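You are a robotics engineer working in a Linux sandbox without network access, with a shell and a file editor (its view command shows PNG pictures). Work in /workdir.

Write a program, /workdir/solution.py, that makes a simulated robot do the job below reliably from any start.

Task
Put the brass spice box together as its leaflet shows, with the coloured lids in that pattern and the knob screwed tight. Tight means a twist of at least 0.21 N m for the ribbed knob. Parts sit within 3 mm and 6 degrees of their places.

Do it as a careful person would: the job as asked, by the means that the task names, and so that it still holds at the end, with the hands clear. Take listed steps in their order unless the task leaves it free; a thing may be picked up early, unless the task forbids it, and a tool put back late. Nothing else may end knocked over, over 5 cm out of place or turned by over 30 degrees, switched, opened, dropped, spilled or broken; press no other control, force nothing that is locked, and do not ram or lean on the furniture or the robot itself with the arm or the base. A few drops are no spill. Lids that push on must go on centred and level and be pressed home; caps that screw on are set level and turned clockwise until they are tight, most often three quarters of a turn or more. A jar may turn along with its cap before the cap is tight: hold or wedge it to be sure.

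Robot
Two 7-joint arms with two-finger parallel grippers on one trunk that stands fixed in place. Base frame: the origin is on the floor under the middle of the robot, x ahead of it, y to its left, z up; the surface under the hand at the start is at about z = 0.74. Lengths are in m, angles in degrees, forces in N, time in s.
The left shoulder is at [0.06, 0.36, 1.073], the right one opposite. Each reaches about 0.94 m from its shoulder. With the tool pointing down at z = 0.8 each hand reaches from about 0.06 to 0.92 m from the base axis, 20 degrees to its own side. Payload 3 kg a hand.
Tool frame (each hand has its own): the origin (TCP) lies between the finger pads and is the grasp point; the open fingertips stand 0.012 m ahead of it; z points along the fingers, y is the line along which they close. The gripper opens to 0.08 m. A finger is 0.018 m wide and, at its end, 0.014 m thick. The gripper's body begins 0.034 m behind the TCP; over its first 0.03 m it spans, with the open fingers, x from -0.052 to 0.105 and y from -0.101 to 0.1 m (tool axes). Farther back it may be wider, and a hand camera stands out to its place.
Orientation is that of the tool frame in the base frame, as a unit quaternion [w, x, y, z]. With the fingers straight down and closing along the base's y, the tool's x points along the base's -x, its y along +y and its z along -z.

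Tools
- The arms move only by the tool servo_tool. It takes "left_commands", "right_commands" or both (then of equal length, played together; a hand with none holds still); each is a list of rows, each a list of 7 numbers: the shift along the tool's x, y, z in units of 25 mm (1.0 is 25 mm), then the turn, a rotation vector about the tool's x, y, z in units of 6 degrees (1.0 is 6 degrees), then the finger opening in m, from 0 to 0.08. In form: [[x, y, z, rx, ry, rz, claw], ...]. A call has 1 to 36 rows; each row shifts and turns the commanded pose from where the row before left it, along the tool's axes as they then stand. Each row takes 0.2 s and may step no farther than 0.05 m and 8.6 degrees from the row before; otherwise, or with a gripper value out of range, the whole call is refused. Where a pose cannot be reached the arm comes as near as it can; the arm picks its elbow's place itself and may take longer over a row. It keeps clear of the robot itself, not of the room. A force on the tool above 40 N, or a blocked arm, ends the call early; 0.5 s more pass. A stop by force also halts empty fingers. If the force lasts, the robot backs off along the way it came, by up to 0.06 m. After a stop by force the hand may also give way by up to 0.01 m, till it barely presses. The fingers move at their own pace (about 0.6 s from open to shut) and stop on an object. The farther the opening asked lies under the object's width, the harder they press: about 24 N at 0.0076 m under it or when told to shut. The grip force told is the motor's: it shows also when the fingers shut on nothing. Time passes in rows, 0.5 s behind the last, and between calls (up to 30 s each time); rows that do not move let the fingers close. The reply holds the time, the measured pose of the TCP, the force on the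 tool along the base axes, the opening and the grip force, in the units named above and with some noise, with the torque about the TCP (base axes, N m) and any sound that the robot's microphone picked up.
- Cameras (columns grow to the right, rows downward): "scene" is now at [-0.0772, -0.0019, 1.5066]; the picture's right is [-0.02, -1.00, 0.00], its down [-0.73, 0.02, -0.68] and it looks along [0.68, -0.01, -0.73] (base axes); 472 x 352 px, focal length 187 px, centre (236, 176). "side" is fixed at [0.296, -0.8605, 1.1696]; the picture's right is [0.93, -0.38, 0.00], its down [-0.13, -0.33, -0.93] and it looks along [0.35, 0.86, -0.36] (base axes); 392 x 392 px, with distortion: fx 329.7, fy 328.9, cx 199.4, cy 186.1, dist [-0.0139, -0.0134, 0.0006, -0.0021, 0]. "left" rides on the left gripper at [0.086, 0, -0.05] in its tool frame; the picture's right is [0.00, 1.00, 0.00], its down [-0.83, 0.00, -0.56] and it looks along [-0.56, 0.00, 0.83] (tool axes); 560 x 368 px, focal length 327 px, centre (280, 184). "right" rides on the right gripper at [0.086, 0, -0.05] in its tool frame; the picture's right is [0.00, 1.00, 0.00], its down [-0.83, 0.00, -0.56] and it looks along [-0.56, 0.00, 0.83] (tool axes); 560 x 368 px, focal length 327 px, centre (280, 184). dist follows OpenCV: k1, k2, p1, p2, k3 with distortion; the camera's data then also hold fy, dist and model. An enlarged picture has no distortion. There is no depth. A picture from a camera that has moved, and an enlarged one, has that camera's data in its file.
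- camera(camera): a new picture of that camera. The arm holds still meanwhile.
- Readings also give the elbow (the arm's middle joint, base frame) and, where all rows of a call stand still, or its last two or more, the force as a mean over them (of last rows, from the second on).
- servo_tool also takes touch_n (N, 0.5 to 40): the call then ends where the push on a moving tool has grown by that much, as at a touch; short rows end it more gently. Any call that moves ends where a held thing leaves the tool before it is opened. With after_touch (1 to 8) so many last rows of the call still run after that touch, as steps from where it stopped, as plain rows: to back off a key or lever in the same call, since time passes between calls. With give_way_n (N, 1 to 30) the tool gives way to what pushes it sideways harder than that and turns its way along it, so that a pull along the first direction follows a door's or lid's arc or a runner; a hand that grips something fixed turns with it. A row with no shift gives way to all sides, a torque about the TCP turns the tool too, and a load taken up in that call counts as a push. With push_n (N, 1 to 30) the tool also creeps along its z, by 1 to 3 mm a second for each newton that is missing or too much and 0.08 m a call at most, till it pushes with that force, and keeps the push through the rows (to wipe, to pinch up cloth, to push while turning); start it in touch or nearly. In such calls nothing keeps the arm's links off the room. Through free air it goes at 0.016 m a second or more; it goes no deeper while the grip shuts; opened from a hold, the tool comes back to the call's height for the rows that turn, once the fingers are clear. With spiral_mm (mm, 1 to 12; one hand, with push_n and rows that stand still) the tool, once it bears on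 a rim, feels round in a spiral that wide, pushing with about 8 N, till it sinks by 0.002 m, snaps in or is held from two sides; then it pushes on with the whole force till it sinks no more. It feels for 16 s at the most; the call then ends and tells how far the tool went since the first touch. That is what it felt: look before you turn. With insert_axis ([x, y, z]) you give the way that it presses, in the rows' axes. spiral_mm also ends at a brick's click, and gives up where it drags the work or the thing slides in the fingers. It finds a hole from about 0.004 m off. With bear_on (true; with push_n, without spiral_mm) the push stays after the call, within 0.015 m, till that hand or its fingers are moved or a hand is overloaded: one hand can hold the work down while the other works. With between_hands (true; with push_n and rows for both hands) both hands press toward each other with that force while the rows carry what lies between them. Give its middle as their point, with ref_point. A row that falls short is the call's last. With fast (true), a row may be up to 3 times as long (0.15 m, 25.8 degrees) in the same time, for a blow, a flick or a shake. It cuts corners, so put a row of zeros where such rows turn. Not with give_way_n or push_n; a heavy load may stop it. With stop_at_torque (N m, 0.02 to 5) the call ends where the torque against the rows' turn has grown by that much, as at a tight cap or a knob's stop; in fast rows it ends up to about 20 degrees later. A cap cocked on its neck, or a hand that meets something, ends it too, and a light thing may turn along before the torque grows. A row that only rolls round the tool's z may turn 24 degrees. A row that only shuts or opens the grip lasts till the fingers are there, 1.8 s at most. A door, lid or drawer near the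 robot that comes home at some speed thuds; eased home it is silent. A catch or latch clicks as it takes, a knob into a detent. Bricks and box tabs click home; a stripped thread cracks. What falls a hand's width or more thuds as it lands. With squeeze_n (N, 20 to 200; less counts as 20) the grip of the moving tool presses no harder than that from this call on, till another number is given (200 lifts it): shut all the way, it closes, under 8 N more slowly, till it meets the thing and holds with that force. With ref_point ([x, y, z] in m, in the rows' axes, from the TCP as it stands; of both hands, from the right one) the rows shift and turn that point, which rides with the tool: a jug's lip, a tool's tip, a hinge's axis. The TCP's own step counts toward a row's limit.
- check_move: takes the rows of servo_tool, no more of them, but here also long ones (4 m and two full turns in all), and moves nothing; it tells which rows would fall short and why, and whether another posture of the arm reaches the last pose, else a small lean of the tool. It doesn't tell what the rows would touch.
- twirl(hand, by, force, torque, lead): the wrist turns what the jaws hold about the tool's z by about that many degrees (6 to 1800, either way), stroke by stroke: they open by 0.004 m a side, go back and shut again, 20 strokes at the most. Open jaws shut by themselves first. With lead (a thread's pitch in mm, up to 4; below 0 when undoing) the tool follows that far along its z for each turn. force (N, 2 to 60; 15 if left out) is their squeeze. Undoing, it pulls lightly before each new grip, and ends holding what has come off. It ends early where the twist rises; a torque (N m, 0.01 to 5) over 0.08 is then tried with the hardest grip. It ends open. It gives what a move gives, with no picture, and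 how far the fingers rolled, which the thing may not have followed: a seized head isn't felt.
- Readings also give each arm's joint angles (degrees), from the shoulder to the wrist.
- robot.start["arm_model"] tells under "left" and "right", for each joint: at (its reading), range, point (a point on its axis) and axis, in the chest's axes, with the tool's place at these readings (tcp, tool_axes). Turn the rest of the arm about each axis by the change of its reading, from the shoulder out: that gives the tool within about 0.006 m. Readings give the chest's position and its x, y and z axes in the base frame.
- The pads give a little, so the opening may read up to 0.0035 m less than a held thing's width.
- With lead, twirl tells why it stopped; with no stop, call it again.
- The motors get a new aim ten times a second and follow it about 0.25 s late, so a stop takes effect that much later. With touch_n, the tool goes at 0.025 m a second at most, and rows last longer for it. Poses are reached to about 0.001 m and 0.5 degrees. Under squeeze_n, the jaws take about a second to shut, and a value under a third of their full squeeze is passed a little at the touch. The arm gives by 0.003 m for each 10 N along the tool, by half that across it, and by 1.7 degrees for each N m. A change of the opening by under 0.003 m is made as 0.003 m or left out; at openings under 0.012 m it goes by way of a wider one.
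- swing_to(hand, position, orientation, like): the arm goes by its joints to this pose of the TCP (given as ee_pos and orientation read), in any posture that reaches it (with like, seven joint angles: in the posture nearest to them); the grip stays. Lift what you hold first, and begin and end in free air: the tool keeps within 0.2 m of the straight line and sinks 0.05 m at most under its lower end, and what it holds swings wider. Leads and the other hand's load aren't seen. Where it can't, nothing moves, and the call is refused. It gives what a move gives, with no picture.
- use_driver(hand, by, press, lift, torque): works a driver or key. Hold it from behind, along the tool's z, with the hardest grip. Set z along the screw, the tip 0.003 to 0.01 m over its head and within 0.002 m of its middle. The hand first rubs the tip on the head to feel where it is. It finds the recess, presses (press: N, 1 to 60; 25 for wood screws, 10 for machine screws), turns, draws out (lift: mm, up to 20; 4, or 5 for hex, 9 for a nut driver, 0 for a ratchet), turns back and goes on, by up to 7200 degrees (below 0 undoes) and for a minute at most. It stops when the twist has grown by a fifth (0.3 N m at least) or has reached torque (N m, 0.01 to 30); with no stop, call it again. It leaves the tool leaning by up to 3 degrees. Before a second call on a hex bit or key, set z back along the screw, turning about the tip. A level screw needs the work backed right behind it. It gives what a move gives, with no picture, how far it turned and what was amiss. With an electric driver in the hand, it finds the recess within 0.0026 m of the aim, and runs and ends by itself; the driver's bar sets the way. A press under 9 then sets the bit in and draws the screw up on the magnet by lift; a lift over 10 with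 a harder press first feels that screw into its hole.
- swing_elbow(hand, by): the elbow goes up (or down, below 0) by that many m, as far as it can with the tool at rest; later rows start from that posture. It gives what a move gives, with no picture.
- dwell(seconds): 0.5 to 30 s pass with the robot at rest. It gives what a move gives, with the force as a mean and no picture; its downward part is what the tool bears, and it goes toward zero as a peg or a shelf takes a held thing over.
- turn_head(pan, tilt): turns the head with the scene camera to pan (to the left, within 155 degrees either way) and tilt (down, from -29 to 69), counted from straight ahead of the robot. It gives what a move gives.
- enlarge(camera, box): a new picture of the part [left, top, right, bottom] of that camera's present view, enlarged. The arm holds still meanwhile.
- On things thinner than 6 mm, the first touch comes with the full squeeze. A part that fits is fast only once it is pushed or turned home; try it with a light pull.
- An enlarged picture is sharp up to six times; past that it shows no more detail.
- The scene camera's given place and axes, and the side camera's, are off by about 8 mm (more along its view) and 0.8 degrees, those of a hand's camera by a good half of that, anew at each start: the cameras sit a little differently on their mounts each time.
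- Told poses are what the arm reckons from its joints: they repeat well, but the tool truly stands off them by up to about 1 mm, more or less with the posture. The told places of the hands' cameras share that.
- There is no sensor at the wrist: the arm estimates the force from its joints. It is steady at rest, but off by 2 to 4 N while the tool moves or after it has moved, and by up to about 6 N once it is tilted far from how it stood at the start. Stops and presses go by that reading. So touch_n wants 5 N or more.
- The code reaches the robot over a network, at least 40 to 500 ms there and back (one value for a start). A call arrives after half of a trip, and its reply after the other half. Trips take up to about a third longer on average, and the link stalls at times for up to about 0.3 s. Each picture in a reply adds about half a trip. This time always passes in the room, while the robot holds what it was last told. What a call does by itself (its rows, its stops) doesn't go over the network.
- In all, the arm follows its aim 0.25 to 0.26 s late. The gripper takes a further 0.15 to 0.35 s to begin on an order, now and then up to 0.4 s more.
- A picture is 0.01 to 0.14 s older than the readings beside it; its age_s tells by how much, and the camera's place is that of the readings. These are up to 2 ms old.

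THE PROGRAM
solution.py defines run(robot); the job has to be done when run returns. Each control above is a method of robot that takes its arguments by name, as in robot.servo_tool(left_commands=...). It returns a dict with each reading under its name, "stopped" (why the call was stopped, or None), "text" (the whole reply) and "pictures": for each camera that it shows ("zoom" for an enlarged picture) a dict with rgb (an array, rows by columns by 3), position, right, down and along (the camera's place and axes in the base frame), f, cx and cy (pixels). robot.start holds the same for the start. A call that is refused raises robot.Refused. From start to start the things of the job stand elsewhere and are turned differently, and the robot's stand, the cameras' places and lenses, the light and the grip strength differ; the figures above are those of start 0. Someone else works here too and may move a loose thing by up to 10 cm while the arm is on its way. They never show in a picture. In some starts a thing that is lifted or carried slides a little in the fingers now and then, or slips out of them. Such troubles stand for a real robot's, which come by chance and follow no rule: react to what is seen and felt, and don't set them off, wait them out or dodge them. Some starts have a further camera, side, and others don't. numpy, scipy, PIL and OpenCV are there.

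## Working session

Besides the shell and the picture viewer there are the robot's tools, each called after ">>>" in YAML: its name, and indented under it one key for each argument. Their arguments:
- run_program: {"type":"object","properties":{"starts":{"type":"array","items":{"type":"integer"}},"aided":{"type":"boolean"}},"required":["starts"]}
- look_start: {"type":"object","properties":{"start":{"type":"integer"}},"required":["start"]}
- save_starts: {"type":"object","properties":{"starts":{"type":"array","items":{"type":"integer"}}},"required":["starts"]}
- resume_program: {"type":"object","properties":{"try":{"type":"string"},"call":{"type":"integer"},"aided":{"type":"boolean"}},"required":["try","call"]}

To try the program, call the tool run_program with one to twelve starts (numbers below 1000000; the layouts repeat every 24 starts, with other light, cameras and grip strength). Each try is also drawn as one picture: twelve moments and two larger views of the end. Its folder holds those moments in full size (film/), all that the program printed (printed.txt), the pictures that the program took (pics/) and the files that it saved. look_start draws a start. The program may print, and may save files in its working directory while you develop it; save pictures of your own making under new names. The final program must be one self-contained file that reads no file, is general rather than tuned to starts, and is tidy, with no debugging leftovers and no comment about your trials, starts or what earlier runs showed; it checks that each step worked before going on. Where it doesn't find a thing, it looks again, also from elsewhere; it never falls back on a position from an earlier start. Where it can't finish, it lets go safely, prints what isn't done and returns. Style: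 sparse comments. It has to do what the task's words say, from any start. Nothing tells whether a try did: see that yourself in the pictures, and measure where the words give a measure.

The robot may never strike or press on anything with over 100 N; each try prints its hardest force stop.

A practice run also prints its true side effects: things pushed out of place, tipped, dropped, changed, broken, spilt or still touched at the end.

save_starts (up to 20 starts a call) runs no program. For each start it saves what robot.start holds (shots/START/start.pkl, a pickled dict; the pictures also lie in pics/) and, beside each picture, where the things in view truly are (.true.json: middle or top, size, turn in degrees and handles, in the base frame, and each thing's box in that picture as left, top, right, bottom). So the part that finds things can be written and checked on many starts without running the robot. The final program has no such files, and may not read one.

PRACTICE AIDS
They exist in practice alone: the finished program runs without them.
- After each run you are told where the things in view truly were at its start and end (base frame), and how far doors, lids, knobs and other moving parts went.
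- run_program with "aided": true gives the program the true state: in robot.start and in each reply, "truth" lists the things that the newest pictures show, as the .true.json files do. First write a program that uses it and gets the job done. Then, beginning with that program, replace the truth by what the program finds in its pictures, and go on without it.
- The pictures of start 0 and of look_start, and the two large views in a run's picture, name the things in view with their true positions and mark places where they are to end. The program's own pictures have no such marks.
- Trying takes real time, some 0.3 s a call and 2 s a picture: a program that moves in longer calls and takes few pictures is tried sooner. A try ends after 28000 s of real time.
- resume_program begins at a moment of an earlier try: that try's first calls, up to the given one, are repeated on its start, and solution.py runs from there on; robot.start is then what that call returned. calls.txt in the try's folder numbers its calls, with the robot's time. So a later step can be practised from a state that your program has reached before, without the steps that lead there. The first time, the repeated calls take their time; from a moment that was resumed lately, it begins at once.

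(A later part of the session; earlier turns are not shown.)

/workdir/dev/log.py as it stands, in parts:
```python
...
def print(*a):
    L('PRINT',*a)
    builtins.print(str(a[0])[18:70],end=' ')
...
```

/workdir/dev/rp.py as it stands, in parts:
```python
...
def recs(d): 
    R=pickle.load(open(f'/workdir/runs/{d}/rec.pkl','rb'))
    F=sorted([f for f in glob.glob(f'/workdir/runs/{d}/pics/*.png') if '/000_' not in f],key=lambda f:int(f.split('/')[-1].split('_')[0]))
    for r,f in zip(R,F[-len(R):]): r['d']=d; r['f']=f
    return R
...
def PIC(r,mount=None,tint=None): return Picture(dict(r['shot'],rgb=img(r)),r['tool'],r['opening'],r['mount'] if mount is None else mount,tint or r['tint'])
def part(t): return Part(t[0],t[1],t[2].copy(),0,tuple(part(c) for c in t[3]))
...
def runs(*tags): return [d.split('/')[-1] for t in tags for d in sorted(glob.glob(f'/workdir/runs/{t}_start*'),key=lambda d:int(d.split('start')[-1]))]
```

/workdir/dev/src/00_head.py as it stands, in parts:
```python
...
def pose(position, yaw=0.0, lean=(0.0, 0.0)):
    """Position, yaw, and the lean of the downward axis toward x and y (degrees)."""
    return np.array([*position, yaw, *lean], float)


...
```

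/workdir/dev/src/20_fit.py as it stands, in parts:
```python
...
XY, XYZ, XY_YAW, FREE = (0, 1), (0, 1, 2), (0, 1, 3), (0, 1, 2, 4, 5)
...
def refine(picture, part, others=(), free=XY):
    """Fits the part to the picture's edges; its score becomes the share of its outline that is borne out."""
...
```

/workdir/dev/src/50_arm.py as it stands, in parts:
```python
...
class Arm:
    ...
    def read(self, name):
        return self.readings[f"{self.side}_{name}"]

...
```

View /workdir/view/a.png

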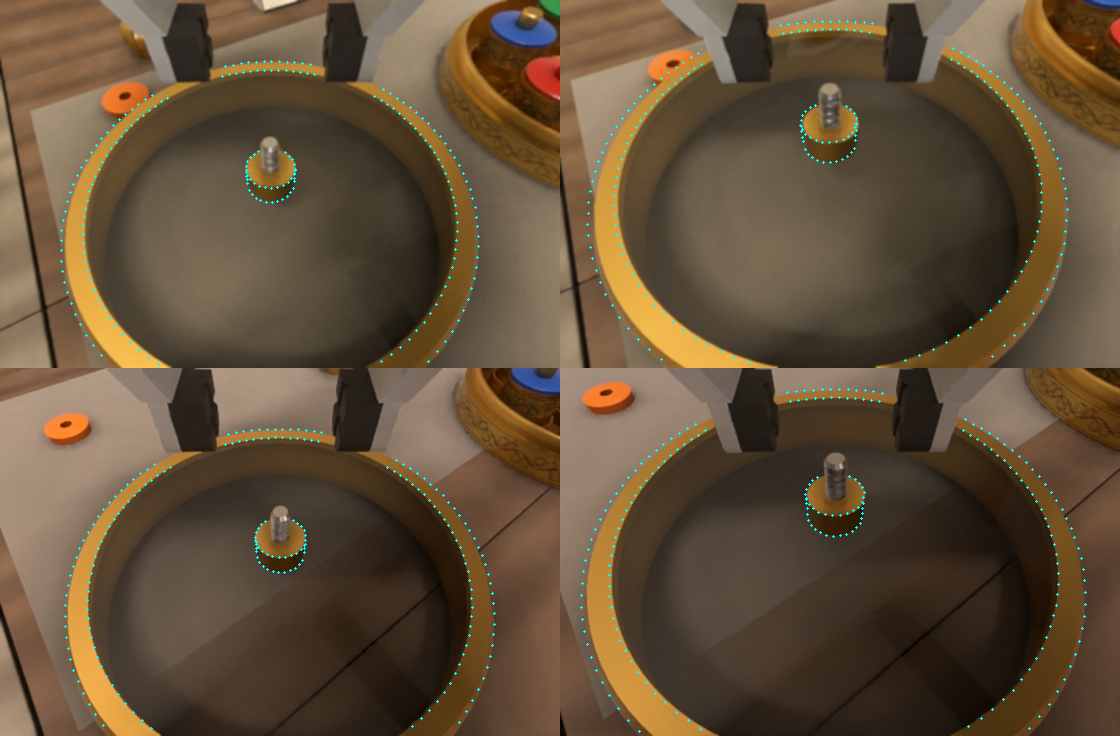

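```bash
cd /workdir/dev; cat > t_r2.py <<'E'
from rp import *
from multiprocessing import Pool
def go(d):
    D={}
    for r in recs(d):
        fs=[f for f in r['fits'] if f[3]!='held' and f[5]>0.25 and (f[4][2][2]<0.741) and f[2]>0.0025]
        if not fs: continue
        p=PIC(r)
        for f in fs:
            q=part(f[4]); O=[part(o) for o in f[1]]; s=q
            for i in range(3): s=refine(p,s,O,XYZ)
            D.setdefault((r['side'][0],q.kind),[]).append([(s.pose[2]-q.pose[2])*1000,f[5],s.score])
    return d[4:]+' '+' '.join(f"{k[0]}.{k[1]} {np.median(v,0)[0]:.1f}"+(f"({np.median(v,0)[1]:.2f}>{np.median(v,0)[2]:.2f})" if k[1] in('cover','tin') else '') for k,v in sorted(D.items()) if k[1] in('cup','cover','tin'))
with Pool(2) as p:
    for o in p.imap(go,runs('018','019')): print(o)
E
python t_r2.py
```

```text
start1 l.cover 0.1(0.75>0.70) l.tin 0.1(0.57>0.57) r.cup -0.2 r.tin -0.2(0.55>0.57)
start3 l.cover -0.4(0.61>0.78) l.tin -0.1(0.51>0.50) r.cup -0.4 r.tin -0.3(0.46>0.49)
start0 l.cup -1.0 l.tin -0.3(0.51>0.53) r.cup 0.1 r.tin -0.1(0.55>0.56)
start2 l.cover -0.9(0.38>0.73) l.cup -0.7 l.tin -0.3(0.44>0.48) r.cup -0.1 r.tin 0.1(0.49>0.52)
start5 l.cover -0.7(0.47>0.82) l.tin -0.4(0.44>0.46) r.cup 0.0 r.tin -0.1(0.58>0.59)
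start6 r.cup 0.6 r.tin 0.5(0.45>0.52)
start9 l.cover -0.6(0.42>0.69) l.cup -0.7 l.tin -0.5(0.48>0.53) r.cup -0.3 r.tin -0.1(0.54>0.56)
start10 l.cover -0.6(0.46>0.74) l.cup 0.1 l.tin -0.2(0.55>0.56) r.cup -0.4 r.tin -0.2(0.53>0.58)
start16 l.cup -0.3 l.tin 0.1(0.54>0.58) r.cup -0.3 r.tin -0.1(0.47>0.55)
start21 l.tin -0.4(0.48>0.54) r.cup -0.3 r.tin 0.1(0.56>0.56)
```

```bash
cd /workdir/runs; grep -h -B1 "slipped" 019_start*/log.txt | grep -v "PRINT\|^--" | cut -c1-140; grep -h " held " 019_start*/log.txt | grep -v "held thing" | sed 's/.*held \(.*\) d \[\(.*\)\] \[\(.*\)\] score \([0-9.]*\).*/\1|\2|\3|\4/' | awk -F'|' '{split($2,a," ");split($3,b," "); if (a[1]^2+a[2]^2+a[3]^2>7 || b[1]^2+b[2]^2>16 || $4<0.6) print}' | tr '\n' ';'; echo; cd ../dev; cat > st.py <<'E'
import sys,re,glob,numpy as np
D={}
for t in sys.argv[1:]:
  for f in glob.glob(f'/workdir/runs/{t}_start*/log.txt'):
    ls=open(f).read().split('\n'); k=0; ph=''
    for i,l in enumerate(ls):
        if 'PICK' in l: ph='pick';k=0
        if ' IN ' in l: ph='after';k=0
        m=re.search(r'locate (?:\w+ )?(\w+) \(.*moved \[(.*)\] score (\S+) like (\S+)',l)
        if m:
            k+=1; key=(m[1],ph+str(min(k,4))) if not(ph=='pick' and k>3) else (m[1],'aim')
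            D.setdefault(key,[]).append([float(m[3]),float(m[4]),np.hypot(*map(float,m[2].split()))])
for k,v in sorted(D.items()):
    v=np.array(v); print(k[0],k[1],len(v),'score',np.sort(v[:,0])[:4],'med',round(np.median(v[:,0]),2),'like',np.sort(v[:,1])[:3],'moved',np.sort(v[:,2])[-2:].round(1))
E
python st.py 018 019
```

```text
[144 217s]     r {} (0.5517 -0.1834 0.8191 50.4 -0.0 -0.0) F [0.5, 0.0, -0.3] tz 0.17 op 0.0273 | stopped in row 4 (right hand): the held th
[128 171s]     r {} (0.5358 -0.1134 0.8217 44.4 -0.3 -0.5) F [-0.6, 0.2, 0.0] tz -0.13 op 0.0 | stopped in row 6 (right hand): the held thin
[473 576s]     l {} (0.6623 -0.0390 0.8110 -37.9 6.4 -4.9) F [-1.1, -0.5, -0.6] tz -0.01 op 0.0 | stopped in row 5 (left hand): the held thi
[200 262s]     r {} (0.6035 -0.2524 0.8183 41.6 -0.1 -0.5) F [-1.2, -0.8, 0.2] tz 0.13 op 0.0311 | stopped in row 4 (right hand): the held t
green lid|-2.2  1.3  1. |-0.2  4.2|0.65;green lid| 2.3 -1.2 -0.6| 2.5 -5.4|0.76;green lid|-1.6  0.8  0.3|0.3 4.1|0.80;green lid|-1.4 -0.7  2.6|1.3 3.8|1.00;green lid|-2.3  1.   1. |0.7 3.9|0.71;green lid| 1.2 -0.8 -0.5| 2.5 -3.9|0.80;blue lid| 1.8 -0.8 -2.3| 2.5 -1.2|0.68;cup|-0.4 -0.2  3.6|-0.4  0.3|0.97;green lid| 2.6  0.7 -1.8|-2.6  0.5|0.71;green lid|-0.5 -0.1  3.5|0.2 1. |0.85;blue lid| 2.6 -0.6 -1.9|-0.4 -1.7|0.77;white lid|-0.4 -0.2  1.1|0.1 4. |0.96;red lid| 1.6 -0.9 -0.6| 1.4 -4.6|0.76;
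cover after1 3 score [0.45 0.75 0.77] med 0.75 like [0.57 0.59 0.63] moved [0.6 1. ]
cover aim 6 score [0.47 0.49 0.5  0.62] med 0.56 like [0.28 0.31 0.35] moved [0.8 1. ]
cover pick1 9 score [0.42 0.49 0.49 0.54] med 0.56 like [0.54 0.56 0.57] moved [4.1 4.9]
cover pick2 9 score [0.28 0.31 0.35 0.36] med 0.36 like [0.4  0.52 0.52] moved [0.8 1. ]
cover pick3 3 score [0.39 0.52 0.54] med 0.52 like [0.15 0.4  0.56] moved [1.8 2. ]
cup after1 69 score [0.7  0.7  0.72 0.72] med 0.84 like [-0.03 -0.02 -0.01] moved [0.9 1. ]
cup aim 59 score [0.59 0.61 0.62 0.65] med 0.8 like [0.03 0.12 0.14] moved [1.4 2. ]
cup pick1 80 score [0.13 0.14 0.19 0.56] med 0.82 like [0.43 0.5  0.57] moved [10.8 13.6]
cup pick2 77 score [0.46 0.48 0.52 0.57] med 0.82 like [0.69 0.73 0.77] moved [0.7 0.8]
cup pick3 77 score [0.35 0.51 0.52 0.54] med 0.73 like [0.79 0.8  0.84] moved [1.4 1.4]
knob after1 1 score [0.83] med 0.83 like [0.87] moved [1.1]
knob after4 1 score [0.74] med 0.74 like [0.81] moved [1.4]
knob pick1 5 score [0.22 0.25 0.83 0.84] med 0.83 like [0.08 0.64 1.  ] moved [5.9 8.4]
knob pick2 3 score [0.71 0.73 0.81] med 0.73 like [1. 1. 1.] moved [0.3 0.5]
knob pick3 3 score [0.75 0.83 0.88] med 0.83 like [0.6 1.  1. ] moved [0.6 1.4]
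lid after1 55 score [0.61 0.65 0.65 0.67] med 0.82 like [0.58 0.8  0.81] moved [2.2 2.3]
lid pick1 64 score [0.1  0.11 0.59 0.62] med 0.78 like [-0.03  0.    0.79] moved [ 8.8 14.4]
lid pick2 62 score [0.02 0.52 0.53 0.57] med 0.83 like [0.   0.56 0.61] moved [1.1 3.8]
lid pick3 61 score [0.49 0.5  0.58 0.6 ] med 0.79 like [0.51 0.52 0.66] moved [1.2 1.2]
tin after2 1 score [0.42] med 0.42 like [0.11] moved [0.5]
tin after3 1 score [0.45] med 0.45 like [0.09] moved [0.4]
tin aim 137 score [0.35 0.36 0.37 0.37] med 0.52 like [-0.15 -0.06 -0.03] moved [2.3 2.7]
washer after1 3 score [0.76 0.92 0.94] med 0.92 like [0.71 0.82 0.88] moved [1.3 1.4]
washer pick1 3 score [0.69 0.91 0.95] med 0.91 like [0.88 0.89 0.89] moved [1.7 2.1]
washer pick2 3 score [0.65 0.67 0.8 ] med 0.67 like [0.7  0.73 0.79] moved [0.3 0.6]
washer pick3 3 score [0.49 0.53 0.68] med 0.53 like [0.37 0.58 0.6 ] moved [1.1 1.6]
```

```bash
cd /workdir; ls; ls dev dev/src; wc -l dev/src/*; cat dev/mk.sh; cat dev/src/00_head.py
```

```text
dev
pics
runs
shots
solution.py
start0
view
dev:
arm0.py
base.py
cal.pkl
cal0r.npy
cal16.pkl
e1.py
e2.py
e3.py
e4.py
e5.py
e5h.py
e6.py
e6h.py
e7.py
e8.py
e9.py
ed.py
fit1.py
fitlib.py
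log.py
mk.sh
mont.py
prof.py
rep.py
rp.py
src
st.py
t16.py
t_16.py
t_b.py
t_c2.py
t_cal.py
t_col2.py
t_colour.py
t_d2.py
t_d3.py
t_dims.py
t_f.py
t_far.py
t_far2.py
t_far3.py
t_h.py
t_lens.py
t_p.py
t_p0.py
t_p1.py
t_p2.py
t_pl2.py
t_plan.py
t_prof.py
t_r1.py
t_r2.py
t_true.py
t_v.py
t_wk.py
truecal.pkl
tw.py
util.py
v.py
wk16.pkl

dev/src:
00_head.py
10_picture.py
20_fit.py
30_find.py
40_calibrate.py
45_clear.py
50_arm.py
60_bench.py
65_plan.py
70_job.py
  162 dev/src/00_head.py
   93 dev/src/10_picture.py
  184 dev/src/20_fit.py
  160 dev/src/30_find.py
   47 dev/src/40_calibrate.py
   57 dev/src/45_clear.py
  192 dev/src/50_arm.py
   74 dev/src/60_bench.py
  114 dev/src/65_plan.py
  268 dev/src/70_job.py
 1351 total
#!/bin/bash
# usage: mk.sh extra-files...   (builds solution.py)
cd /workdir/dev; cat src/*.py "$@" > ../solution.py; python -c "import ast;ast.parse(open('../solution.py').read())"
"""Assembles the brass spice box after its leaflet."""
import itertools
from collections import Counter
from dataclasses import dataclass, replace

import cv2
import numpy as np
from scipy.ndimage import minimum_filter1d
from scipy.optimize import least_squares
from scipy.spatial.transform import Rotation

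TABLE = 0.74
FINGERTIP = 0.012
DOWN = np.diag([-1.0, 1.0, -1.0])

SEAT_PITCH = 0.056
SEAT_TOP = 0.011
TIN_FLOOR = 0.004
TIN_SHOULDER = 0.022
LID_PLUG = 0.0055
GLASS_TOP = 0.039
BOSS_TOP = 0.051
STUD_TOP = 0.068


@dataclass(frozen=True)
class Shape:
    """A turned part. Edges are (radius, height, visible arc), walls (radius, foot, top)."""
    radius: float
    height: float
    edges: tuple
    walls: tuple = ()
    grip_width: float = 0.0
    grip_height: float = 0.0


SHAPES = {
    "tin": Shape(0.097, 0.031, ((0.089, 0.031, "all"), (0.091, 0.031, "all"), (0.0925, 0.0285, "all"),
                                (0.0965, 0.0235, "all"), (0.0965, 0.001, "near"), (0.089, TIN_FLOOR, "far"))),
    "seat": Shape(0.0245, SEAT_TOP, ((0.023, SEAT_TOP, "near"), (0.0216, 0.0096, "far"), (0.0245, SEAT_TOP, "all"),
                                     (0.0216, TIN_FLOOR, "far"), (0.0245, TIN_FLOOR, "near"))),
    "cup": Shape(0.021, 0.034, ((0.021, 0.034, "all"), (0.0186, 0.034, "all"), (0.021, 0.0008, "near")),
                 ((0.021, 0.002, 0.032),), 0.042, 0.021),
    "lid": Shape(0.021, 0.020, ((0.0209, 0.0088, "far"), (0.0207, 0.0058, "near"), (0.0059, 0.0197, "far"),
                                (0.0059, 0.010, "near")), ((0.0063, 0.012, 0.018),), 0.0125, 0.012),
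    "cover": Shape(0.0975, STUD_TOP, ((0.0852, GLASS_TOP, "all"), (0.094, GLASS_TOP, "all"), (0.0968, 0.0015, "near"),
                                      (0.0966, 0.032, "near"), (0.011, BOSS_TOP, "all"), (0.011, GLASS_TOP, "near")),
                   ((0.011, 0.041, 0.050),), 0.022, 0.0405),
    "stud": Shape(0.011, STUD_TOP, ((0.011, BOSS_TOP, "all"), (0.011, GLASS_TOP, "near"), (0.003, STUD_TOP, "far")),
                  ((0.011, 0.041, 0.050), (0.0038, 0.053, 0.066))),
    "washer": Shape(0.0165, 0.007, ((0.0164, 0.006, "all"), (0.0164, 0.0, "near"), (0.0045, 0.007, "all")),
                    (), 0.033, 0.002),
    "knob": Shape(0.0155, 0.029, ((0.012, 0.028, "all"), (0.009, 0.0, "near")),
                  ((0.0153, 0.016, 0.023), (0.0089, 0.001, 0.004)), 0.031, 0.011),
    "post": Shape(0.009, 0.008, ()),
}
SHAPES["rim"] = SHAPES["tin"]
LID_COLOURS = ("white", "red", "green", "blue")


def unit(angle):
    a = np.radians(angle)
    return np.stack([np.cos(a), np.sin(a)], -1)


def heading(vector):
    return np.degrees(np.arctan2(vector[1], vector[0]))


def wrap(angle, period=360):
    return (angle + period / 2) % period - period / 2


def gap(a, b):
    return float(np.hypot(a[0] - b[0], a[1] - b[1]))


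def ramp(value, low, high):
    return np.clip((value - low) / (high - low), 0, 1)


def pose(position, yaw=0.0, lean=(0.0, 0.0)):
    """Position, yaw, and the lean of the downward axis toward x and y (degrees)."""
    return np.array([*position, yaw, *lean], float)


def turn_of(p):
    lean = Rotation.from_rotvec([p[5], -p[4], 0], degrees=True)
    return (lean * Rotation.from_euler("z", p[3], degrees=True)).as_matrix()


def tool_axes(p):
    return turn_of(p) @ DOWN


def pose_from(position, turn, near_yaw):
    down = -turn[:, 2]
    sideways = np.hypot(down[0], down[1])
    lean = down[:2] / max(sideways, 1e-9) * np.degrees(np.arctan2(sideways, -down[2]))
    yaw = heading((turn_of(pose(position, 0, lean)).T @ turn)[:, 0])
    return pose(position, near_yaw + wrap(yaw - near_yaw), lean)


def placed(points, p):
    return p[:3] + points @ turn_of(p).T


def shifted(p, shift):
    return p + np.r_[shift, np.zeros(6 - len(shift))]


def raised(p, height):
    return shifted(p, (0, 0, height))


def backed(p, distance):
    return shifted(p, -distance * tool_axes(p)[:, 2])


def turned(p, angle):
    return shifted(p, (0, 0, 0, angle))


def ring(radius, height, count=24):
    return np.c_[radius * unit(np.arange(count) * 360 / count), np.full(count, height)]


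def box_corners(xs, ys, zs):
    return np.stack(np.meshgrid(xs, ys, zs, indexing="ij"), -1).reshape(-1, 3).astype(float)


@dataclass(eq=False)
class Part:
    """A part of the kit; its pose is that of the middle of its foot."""
    kind: str
    colour: str
    pose: np.ndarray
    score: float = 0.0
    contents: tuple = ()

    @property
    def shape(self):
        return SHAPES[self.kind]

    @property
    def xy(self):
        return self.pose[:2]

    def __str__(self):
        return self.kind if self.colour == "brass" else f"{self.colour} {self.kind}"

    def moved(self, new_pose):
        return replace(self, pose=np.array(new_pose, float))

    def holding(self, inner):
        """A part given in this one's frame, as it stands in the base frame."""
        return inner.moved(pose(placed(inner.pose[:3], self.pose), self.pose[3]))


SEATS = np.vstack([[0, 0], SEAT_PITCH * unit(np.arange(6) * 60)])
```

```bash
cd /workdir; cat dev/src/10_picture.py dev/src/20_fit.py
```

```text
class Picture:
    """A hand camera's picture, with the camera's mounting error taken out."""

    def __init__(self, shot, tool, opening, mount, tint):
        self.rgb = cv2.GaussianBlur(shot["rgb"].astype(np.float32), (0, 0), 0.6)
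        self.f, self.centre = shot["f"], np.array([shot["cx"], shot["cy"]])
        self.told_eye = np.array(shot["position"])
        self.told_axes = np.column_stack([shot["right"], shot["down"], shot["along"]])
        self.tool, self.opening = tool, opening
        self.set_mount(mount)
        self.tint = tint or self.colour_cast()
        self.colours = self.classify(self.tint)

    def set_mount(self, mount):
        self.eye, self.axes = self.mounted(mount)
        self.clear = self.mask_fingers(margin=0.002 if mount.any() else 0.007)

    def mounted(self, mount):
        return (self.told_eye + self.told_axes @ mount[:3],
                self.told_axes @ Rotation.from_rotvec(mount[3:]).as_matrix())

    def project(self, points, mount=None):
        eye, axes = (self.eye, self.axes) if mount is None else self.mounted(mount)
        local = (points - eye) @ axes
        return self.centre + self.f * local[..., :2] / np.maximum(local[..., 2:], 1e-3)

    def rays(self, pixels):
        flat = (np.asarray(pixels, float) - self.centre) / self.f
        return np.concatenate([flat, np.ones_like(flat[..., :1])], -1) @ self.axes.T

    def on_level(self, pixels, z):
        rays = self.rays(pixels)
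        return self.eye + rays * (z - self.eye[2]) / np.minimum(rays[..., 2:], -1e-3)

    def sample(self, image, pixels):
        count = pixels.size // 2
        block = np.zeros((count // 512 + 1, 512, 2), np.float32)
        block.reshape(-1, 2)[:count] = pixels.reshape(-1, 2) - 0.5
        values = cv2.remap(image, block, None, cv2.INTER_LINEAR, borderMode=cv2.BORDER_CONSTANT)
        return values.reshape(-1, *image.shape[2:])[:count].reshape(pixels.shape[:-1] + image.shape[2:])

    def shows(self, points):
        return self.sample(self.clear, self.project(points)) > 0.99

    def mask_fingers(self, margin):
        clear = np.ones(self.rgb.shape[:2], np.float32)
        inner = self.opening / 2 - margin
        blocks = ((0.009, 0.014, (-0.007, FINGERTIP + margin)), (0.011, 0.027, (-0.034, -0.022)))
        for side in (-1, 1):
            tip, root = (box_corners((-x - margin, x + margin), (side * inner, side * (inner + y + 2 * margin)), zs)
                         for x, y, zs in blocks)
            for corners in (tip, np.vstack([tip[::2], root])):
                pixels = self.project(self.tool[:3] + corners @ tool_axes(self.tool).T)
                cv2.fillConvexPoly(clear, cv2.convexHull(np.round(pixels).astype(np.int32)), 0)
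        clear[:3] = clear[-3:] = clear[:, :3] = clear[:, -3:] = 0
        return clear

    def blank(self, corners):
        """Takes what lies behind a convex body out of the picture."""
        if ((corners - self.eye) @ self.axes[:, 2]).min() > 0.01:
            cv2.fillConvexPoly(self.clear, cv2.convexHull(np.round(self.project(corners)).astype(np.int32)), 0)

    def chroma(self):
        logs = np.log(self.rgb + 4)
        return logs[..., 0] - logs[..., 1], logs[..., 2] - logs[..., 1]

    def colour_cast(self):
        """From the table and mats that fill a wide view."""
        red, blue = self.chroma()
        green = np.median(red + blue) / 2
        warm = np.clip(np.median(red - blue) / 2 - 0.2, -0.05, 0.05)
        return green + warm, green - warm

    def classify(self, tint):
        red, blue = (c - t for c, t in zip(self.chroma(), tint))
        light = self.rgb.mean(2)
        usual = np.median(light)
        pale = ramp(np.hypot(red - 0.08, blue + 0.10), 0.27, 0.17)
        orange = ramp(red + 0.25 * blue, 0.26, 0.36) * ramp(-blue - 0.45 * red, 0.15, 0.35)
        brass = ramp(-blue - 0.7 * red, 0.16, 0.30) * ramp(red, -0.15, -0.03) * ramp(-blue, 0.25, 0.40) * (1 - orange)
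        colours = {
            "brass": np.maximum(brass, 0.8 * ramp(self.rgb[..., :2].min(2), 215, 240)),
            "orange": orange,
            "red": ramp(red + 0.6 * blue, 0.33, 0.50) * ramp(blue + 0.5 * red, 0.0, 0.1),
            "green": ramp(-red, 0.05, 0.25) * ramp(-blue, 0.05, 0.2),
            "blue": ramp(blue, 0.08, 0.25) * ramp(blue - red, 0.35, 0.55),
            "white": pale * ramp(light / usual, 1.15, 1.4),
            "navy": ramp(blue, 0.03, 0.12),
        }
        colours["any"] = np.max([colours[name] for name in ("brass", "orange", "red", "green", "blue")], 0)
        return {name: value.astype(np.float32) for name, value in colours.items()}


def outline(shape, eye):
    """Points and tangents of a shape's edges as seen from eye, all in the shape's own frame."""
    points, tangents = [], []
    for radius, height, arc in shape.edges:
        circle = ring(radius, height, int(np.clip(radius * 2400, 24, 120)))
        normals = circle * [1, 1, 0] / radius
        sight = eye - circle
        facing = (normals * sight).sum(1) / np.linalg.norm(sight, axis=1)
        keep = {"all": facing < 2, "near": facing > 0.03, "far": facing < -0.03}[arc]
        points.append(circle[keep])
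        tangents.append(np.cross([0, 0, 1], normals[keep]))
    reach = np.hypot(eye[0], eye[1])
    for radius, foot, top in shape.walls:
        if reach > 0.3 * eye[2] + radius:
            heights = np.linspace(foot, top, max(4, int((top - foot) / 0.002)))
            for side in (-1, 1):
                xy = radius * unit(heading(eye) + side * np.degrees(np.arccos(radius / reach)))
                points.append(np.array([[*xy, z] for z in heights]))
                tangents.append(np.tile([0.0, 0.0, 1.0], (len(heights), 1)))
    return np.vstack(points), np.vstack(tangents)


def sight_at(points, eye, z):
    return points[:, :2] + (eye - points)[:, :2] * ((z - points[:, 2]) / (eye[2] - points[:, 2]))[:, None]


def hidden_by(points, eye, xy, radius, foot, top):
    """Whether an upright cylinder stands between the points and the eye."""
    low = sight_at(points, eye, np.maximum(points[:, 2], foot))
    run = sight_at(points, eye, min(top, eye[2])) - low
    along = np.clip(((xy - low) * run).sum(1) / np.maximum((run ** 2).sum(1), 1e-12), 0, 1)
    return (points[:, 2] < top - 0.001) & (np.linalg.norm(low + along[:, None] * run - xy, axis=1) < radius)


def cylinders_of(part):
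    x, y, z = part.pose[:3]
    if part.kind in ("tin", "post"):
        return []
    if part.kind == "lid":
        return [((x, y), 0.022, z, z + 0.010), ((x, y), 0.0075, z, z + 0.021)]
    if part.kind == "cover":
        return [((x, y), 0.012, z + GLASS_TOP, z + BOSS_TOP), ((x, y), 0.005, z + BOSS_TOP, z + STUD_TOP)]
    return [((x, y), part.shape.radius + 0.001, z, z + part.shape.height)]


def hides_itself(part, points, eye):
    """Whether a part's upper portion hides points of its own, all in the part's frame."""
    stud = (0.0046, BOSS_TOP + 0.001, STUD_TOP)
    portions = {"lid": (0.007, 0.0095, 0.021), "cover": stud, "stud": stud, "knob": (0.0145, 0.013, 0.024)}
    if part.kind not in portions:
        return np.zeros(len(points), bool)
    radius, foot, top = portions[part.kind]
    return (points[:, 2] < foot) & hidden_by(points, eye, (0, 0), radius, foot, top)


def visible_outline(picture, part, others):
    eye = (picture.eye - part.pose[:3]) @ turn_of(part.pose)
    points, tangents = outline(part.shape, eye)
    if part.kind == "tin":
        for offset in np.c_[SEATS, np.zeros(7)]:
            seat, along = outline(SHAPES["seat"], eye - offset)
            seat += offset
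            keep = np.linalg.norm(sight_at(seat, eye, part.shape.height), axis=1) < 0.087
            points, tangents = np.vstack([points, seat[keep]]), np.vstack([tangents, along[keep]])
    world = placed(points, part.pose)
    keep = picture.shows(world) & ~hides_itself(part, points, eye)
    contents = [part.holding(inner) for inner in part.contents]
    for cylinder in [c for other in (*others, *contents) for c in cylinders_of(other)]:
        keep &= ~hidden_by(world, picture.eye, *cylinder)
    points, tangents = points[keep], tangents[keep]
    for inner, standing in zip(part.contents, contents):
        more, along = visible_outline(picture, standing, [*others, *(c for c in contents if c is not standing)])
        points, tangents = np.vstack([points, more + inner.pose[:3]]), np.vstack([tangents, along])
    return points, tangents


def image_normals(picture, points, tangents, p):
    pixels = picture.project(placed(points, p))
    along = picture.project(placed(points + 1e-4 * tangents, p)) - pixels
    return pixels, along[:, ::-1] * [1, -1] / np.linalg.norm(along, axis=1, keepdims=True)


def edge_strength(picture, pixels, normals):
    step = picture.sample(picture.rgb, pixels + 0.7 * normals) - picture.sample(picture.rgb, pixels - 0.7 * normals)
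    return np.linalg.norm(step, axis=-1)


def pixels_per_metre(picture, part):
    return picture.f / max((part.pose[:3] + [0, 0, part.shape.height / 2] - picture.eye) @ picture.axes[:, 2], 0.03)


def slide(picture, part, others, span, shifts=None):
    """Shifts a part over a grid to where its edges lie best on the picture's."""
    points, tangents = visible_outline(picture, part, others)
    if len(points) < 12:
        return part
    if shifts is None:
        step = max(0.8 / pixels_per_metre(picture, part), span / 12)
        line = np.arange(-round(span / step), round(span / step) + 1) * step
        shifts = box_corners(line, line, [0.0])
    _, normals = image_normals(picture, points, tangents, part.pose)
    strength = edge_strength(picture, picture.project(placed(points, part.pose) + shifts[:, None]), normals)
    best = shifts[np.argmax((strength / (strength + 25)).mean(1))]
    return part.moved(shifted(part.pose, best))


@dataclass
class Match:
    """Model points paired with the picture's edges."""
    picture: Picture
    points: np.ndarray
    pixels: np.ndarray
    normals: np.ndarray
    weights: np.ndarray

    def misses(self, p, mount=None):
        return ((self.picture.project(placed(self.points, p), mount) - self.pixels) * self.normals).sum(1)


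def match_edges(picture, part, others, window):
    points, tangents = visible_outline(picture, part, others)
    if len(points) < 12:
        return None
    pixels, normals = image_normals(picture, points, tangents, part.pose)
    offsets = np.arange(-window, window + 0.01, 0.25)
    strength = edge_strength(picture, pixels[:, None] + offsets[:, None] * normals[:, None], normals[:, None])
    peaks = (strength[:, 1:-1] >= strength[:, :-2]) & (strength[:, 1:-1] > strength[:, 2:])
    merit = peaks * np.sqrt(strength[:, 1:-1]) * np.exp(-(offsets[1:-1] / window) ** 2)
    best = merit.argmax(1) + 1
    peak = strength[np.arange(len(best)), best] * (merit.max(1) > 0)
    return Match(picture, points, pixels + offsets[best, None] * normals, normals, ramp(peak, 3, 20))


XY, XYZ, XY_YAW, FREE = (0, 1), (0, 1, 2), (0, 1, 3), (0, 1, 2, 4, 5)
POSE_UNITS = np.array([0.001, 0.001, 0.001, 1.0, 1.0, 1.0])


def refine(picture, part, others=(), free=XY):
    """Fits the part to the picture's edges; its score becomes the share of its outline that is borne out."""
    free = list(free)
    scale = pixels_per_metre(picture, part)
    for window in (max(2.5, 0.0012 * scale), max(2.0, 0.0007 * scale), max(1.5, 0.0005 * scale)):
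        match = match_edges(picture, part, others, window)
        if match is None:
            return replace(part, score=0.0)

        def changed(change):
            p = part.pose.copy()
            p[free] += change * POSE_UNITS[free]
            return p

        fit = least_squares(lambda c: np.r_[match.weights * match.misses(changed(c)), 0.2 * c],
                            np.zeros(len(free)), loss="cauchy", f_scale=window / 4, max_nfev=12)
        part = part.moved(changed(fit.x))
    tolerance = max(0.8, 0.0003 * scale)
    return replace(part, score=float(np.mean(match.weights * (np.abs(match.misses(part.pose)) < tolerance))))


def locate(picture, part, others, span, free=XY):
    return refine(picture, refine(picture, slide(picture, part, others, span), others, free), others, free)


def turn_tin(picture, tin):
    """Finds the tin by its rim, and then which way its seats lie."""
    def merit(candidate):
        points, tangents = visible_outline(picture, candidate, ())
        if len(points) < 12:
            return 0
        strength = edge_strength(picture, *image_normals(picture, points, tangents, candidate.pose))
        return np.mean(strength / (strength + 25))

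    rim = locate(picture, Part("rim", "brass", tin.pose), (), 0.018)
    turns = np.arange(-180, 180, 2) if tin.contents else np.arange(-30, 30, 1.5)
    return max((tin.moved(turned(rim.pose, turn)) for turn in turns), key=merit)


def fit_held(picture, part):
    """Fits a part between the fingers, where it may have slid along the pads or swung about the line of closing."""
    line = np.linspace(-0.009, 0.009, 19)
    shifts = box_corners(line, (-0.001, 0.0, 0.001), line) @ tool_axes(picture.tool).T
    trials = [refine(picture, refine(picture, start, (), XYZ), (), FREE) for start in (part, slide(picture, part, (), 0, shifts))]
    return trials[trials[1].score > trials[0].score + 0.05]
```

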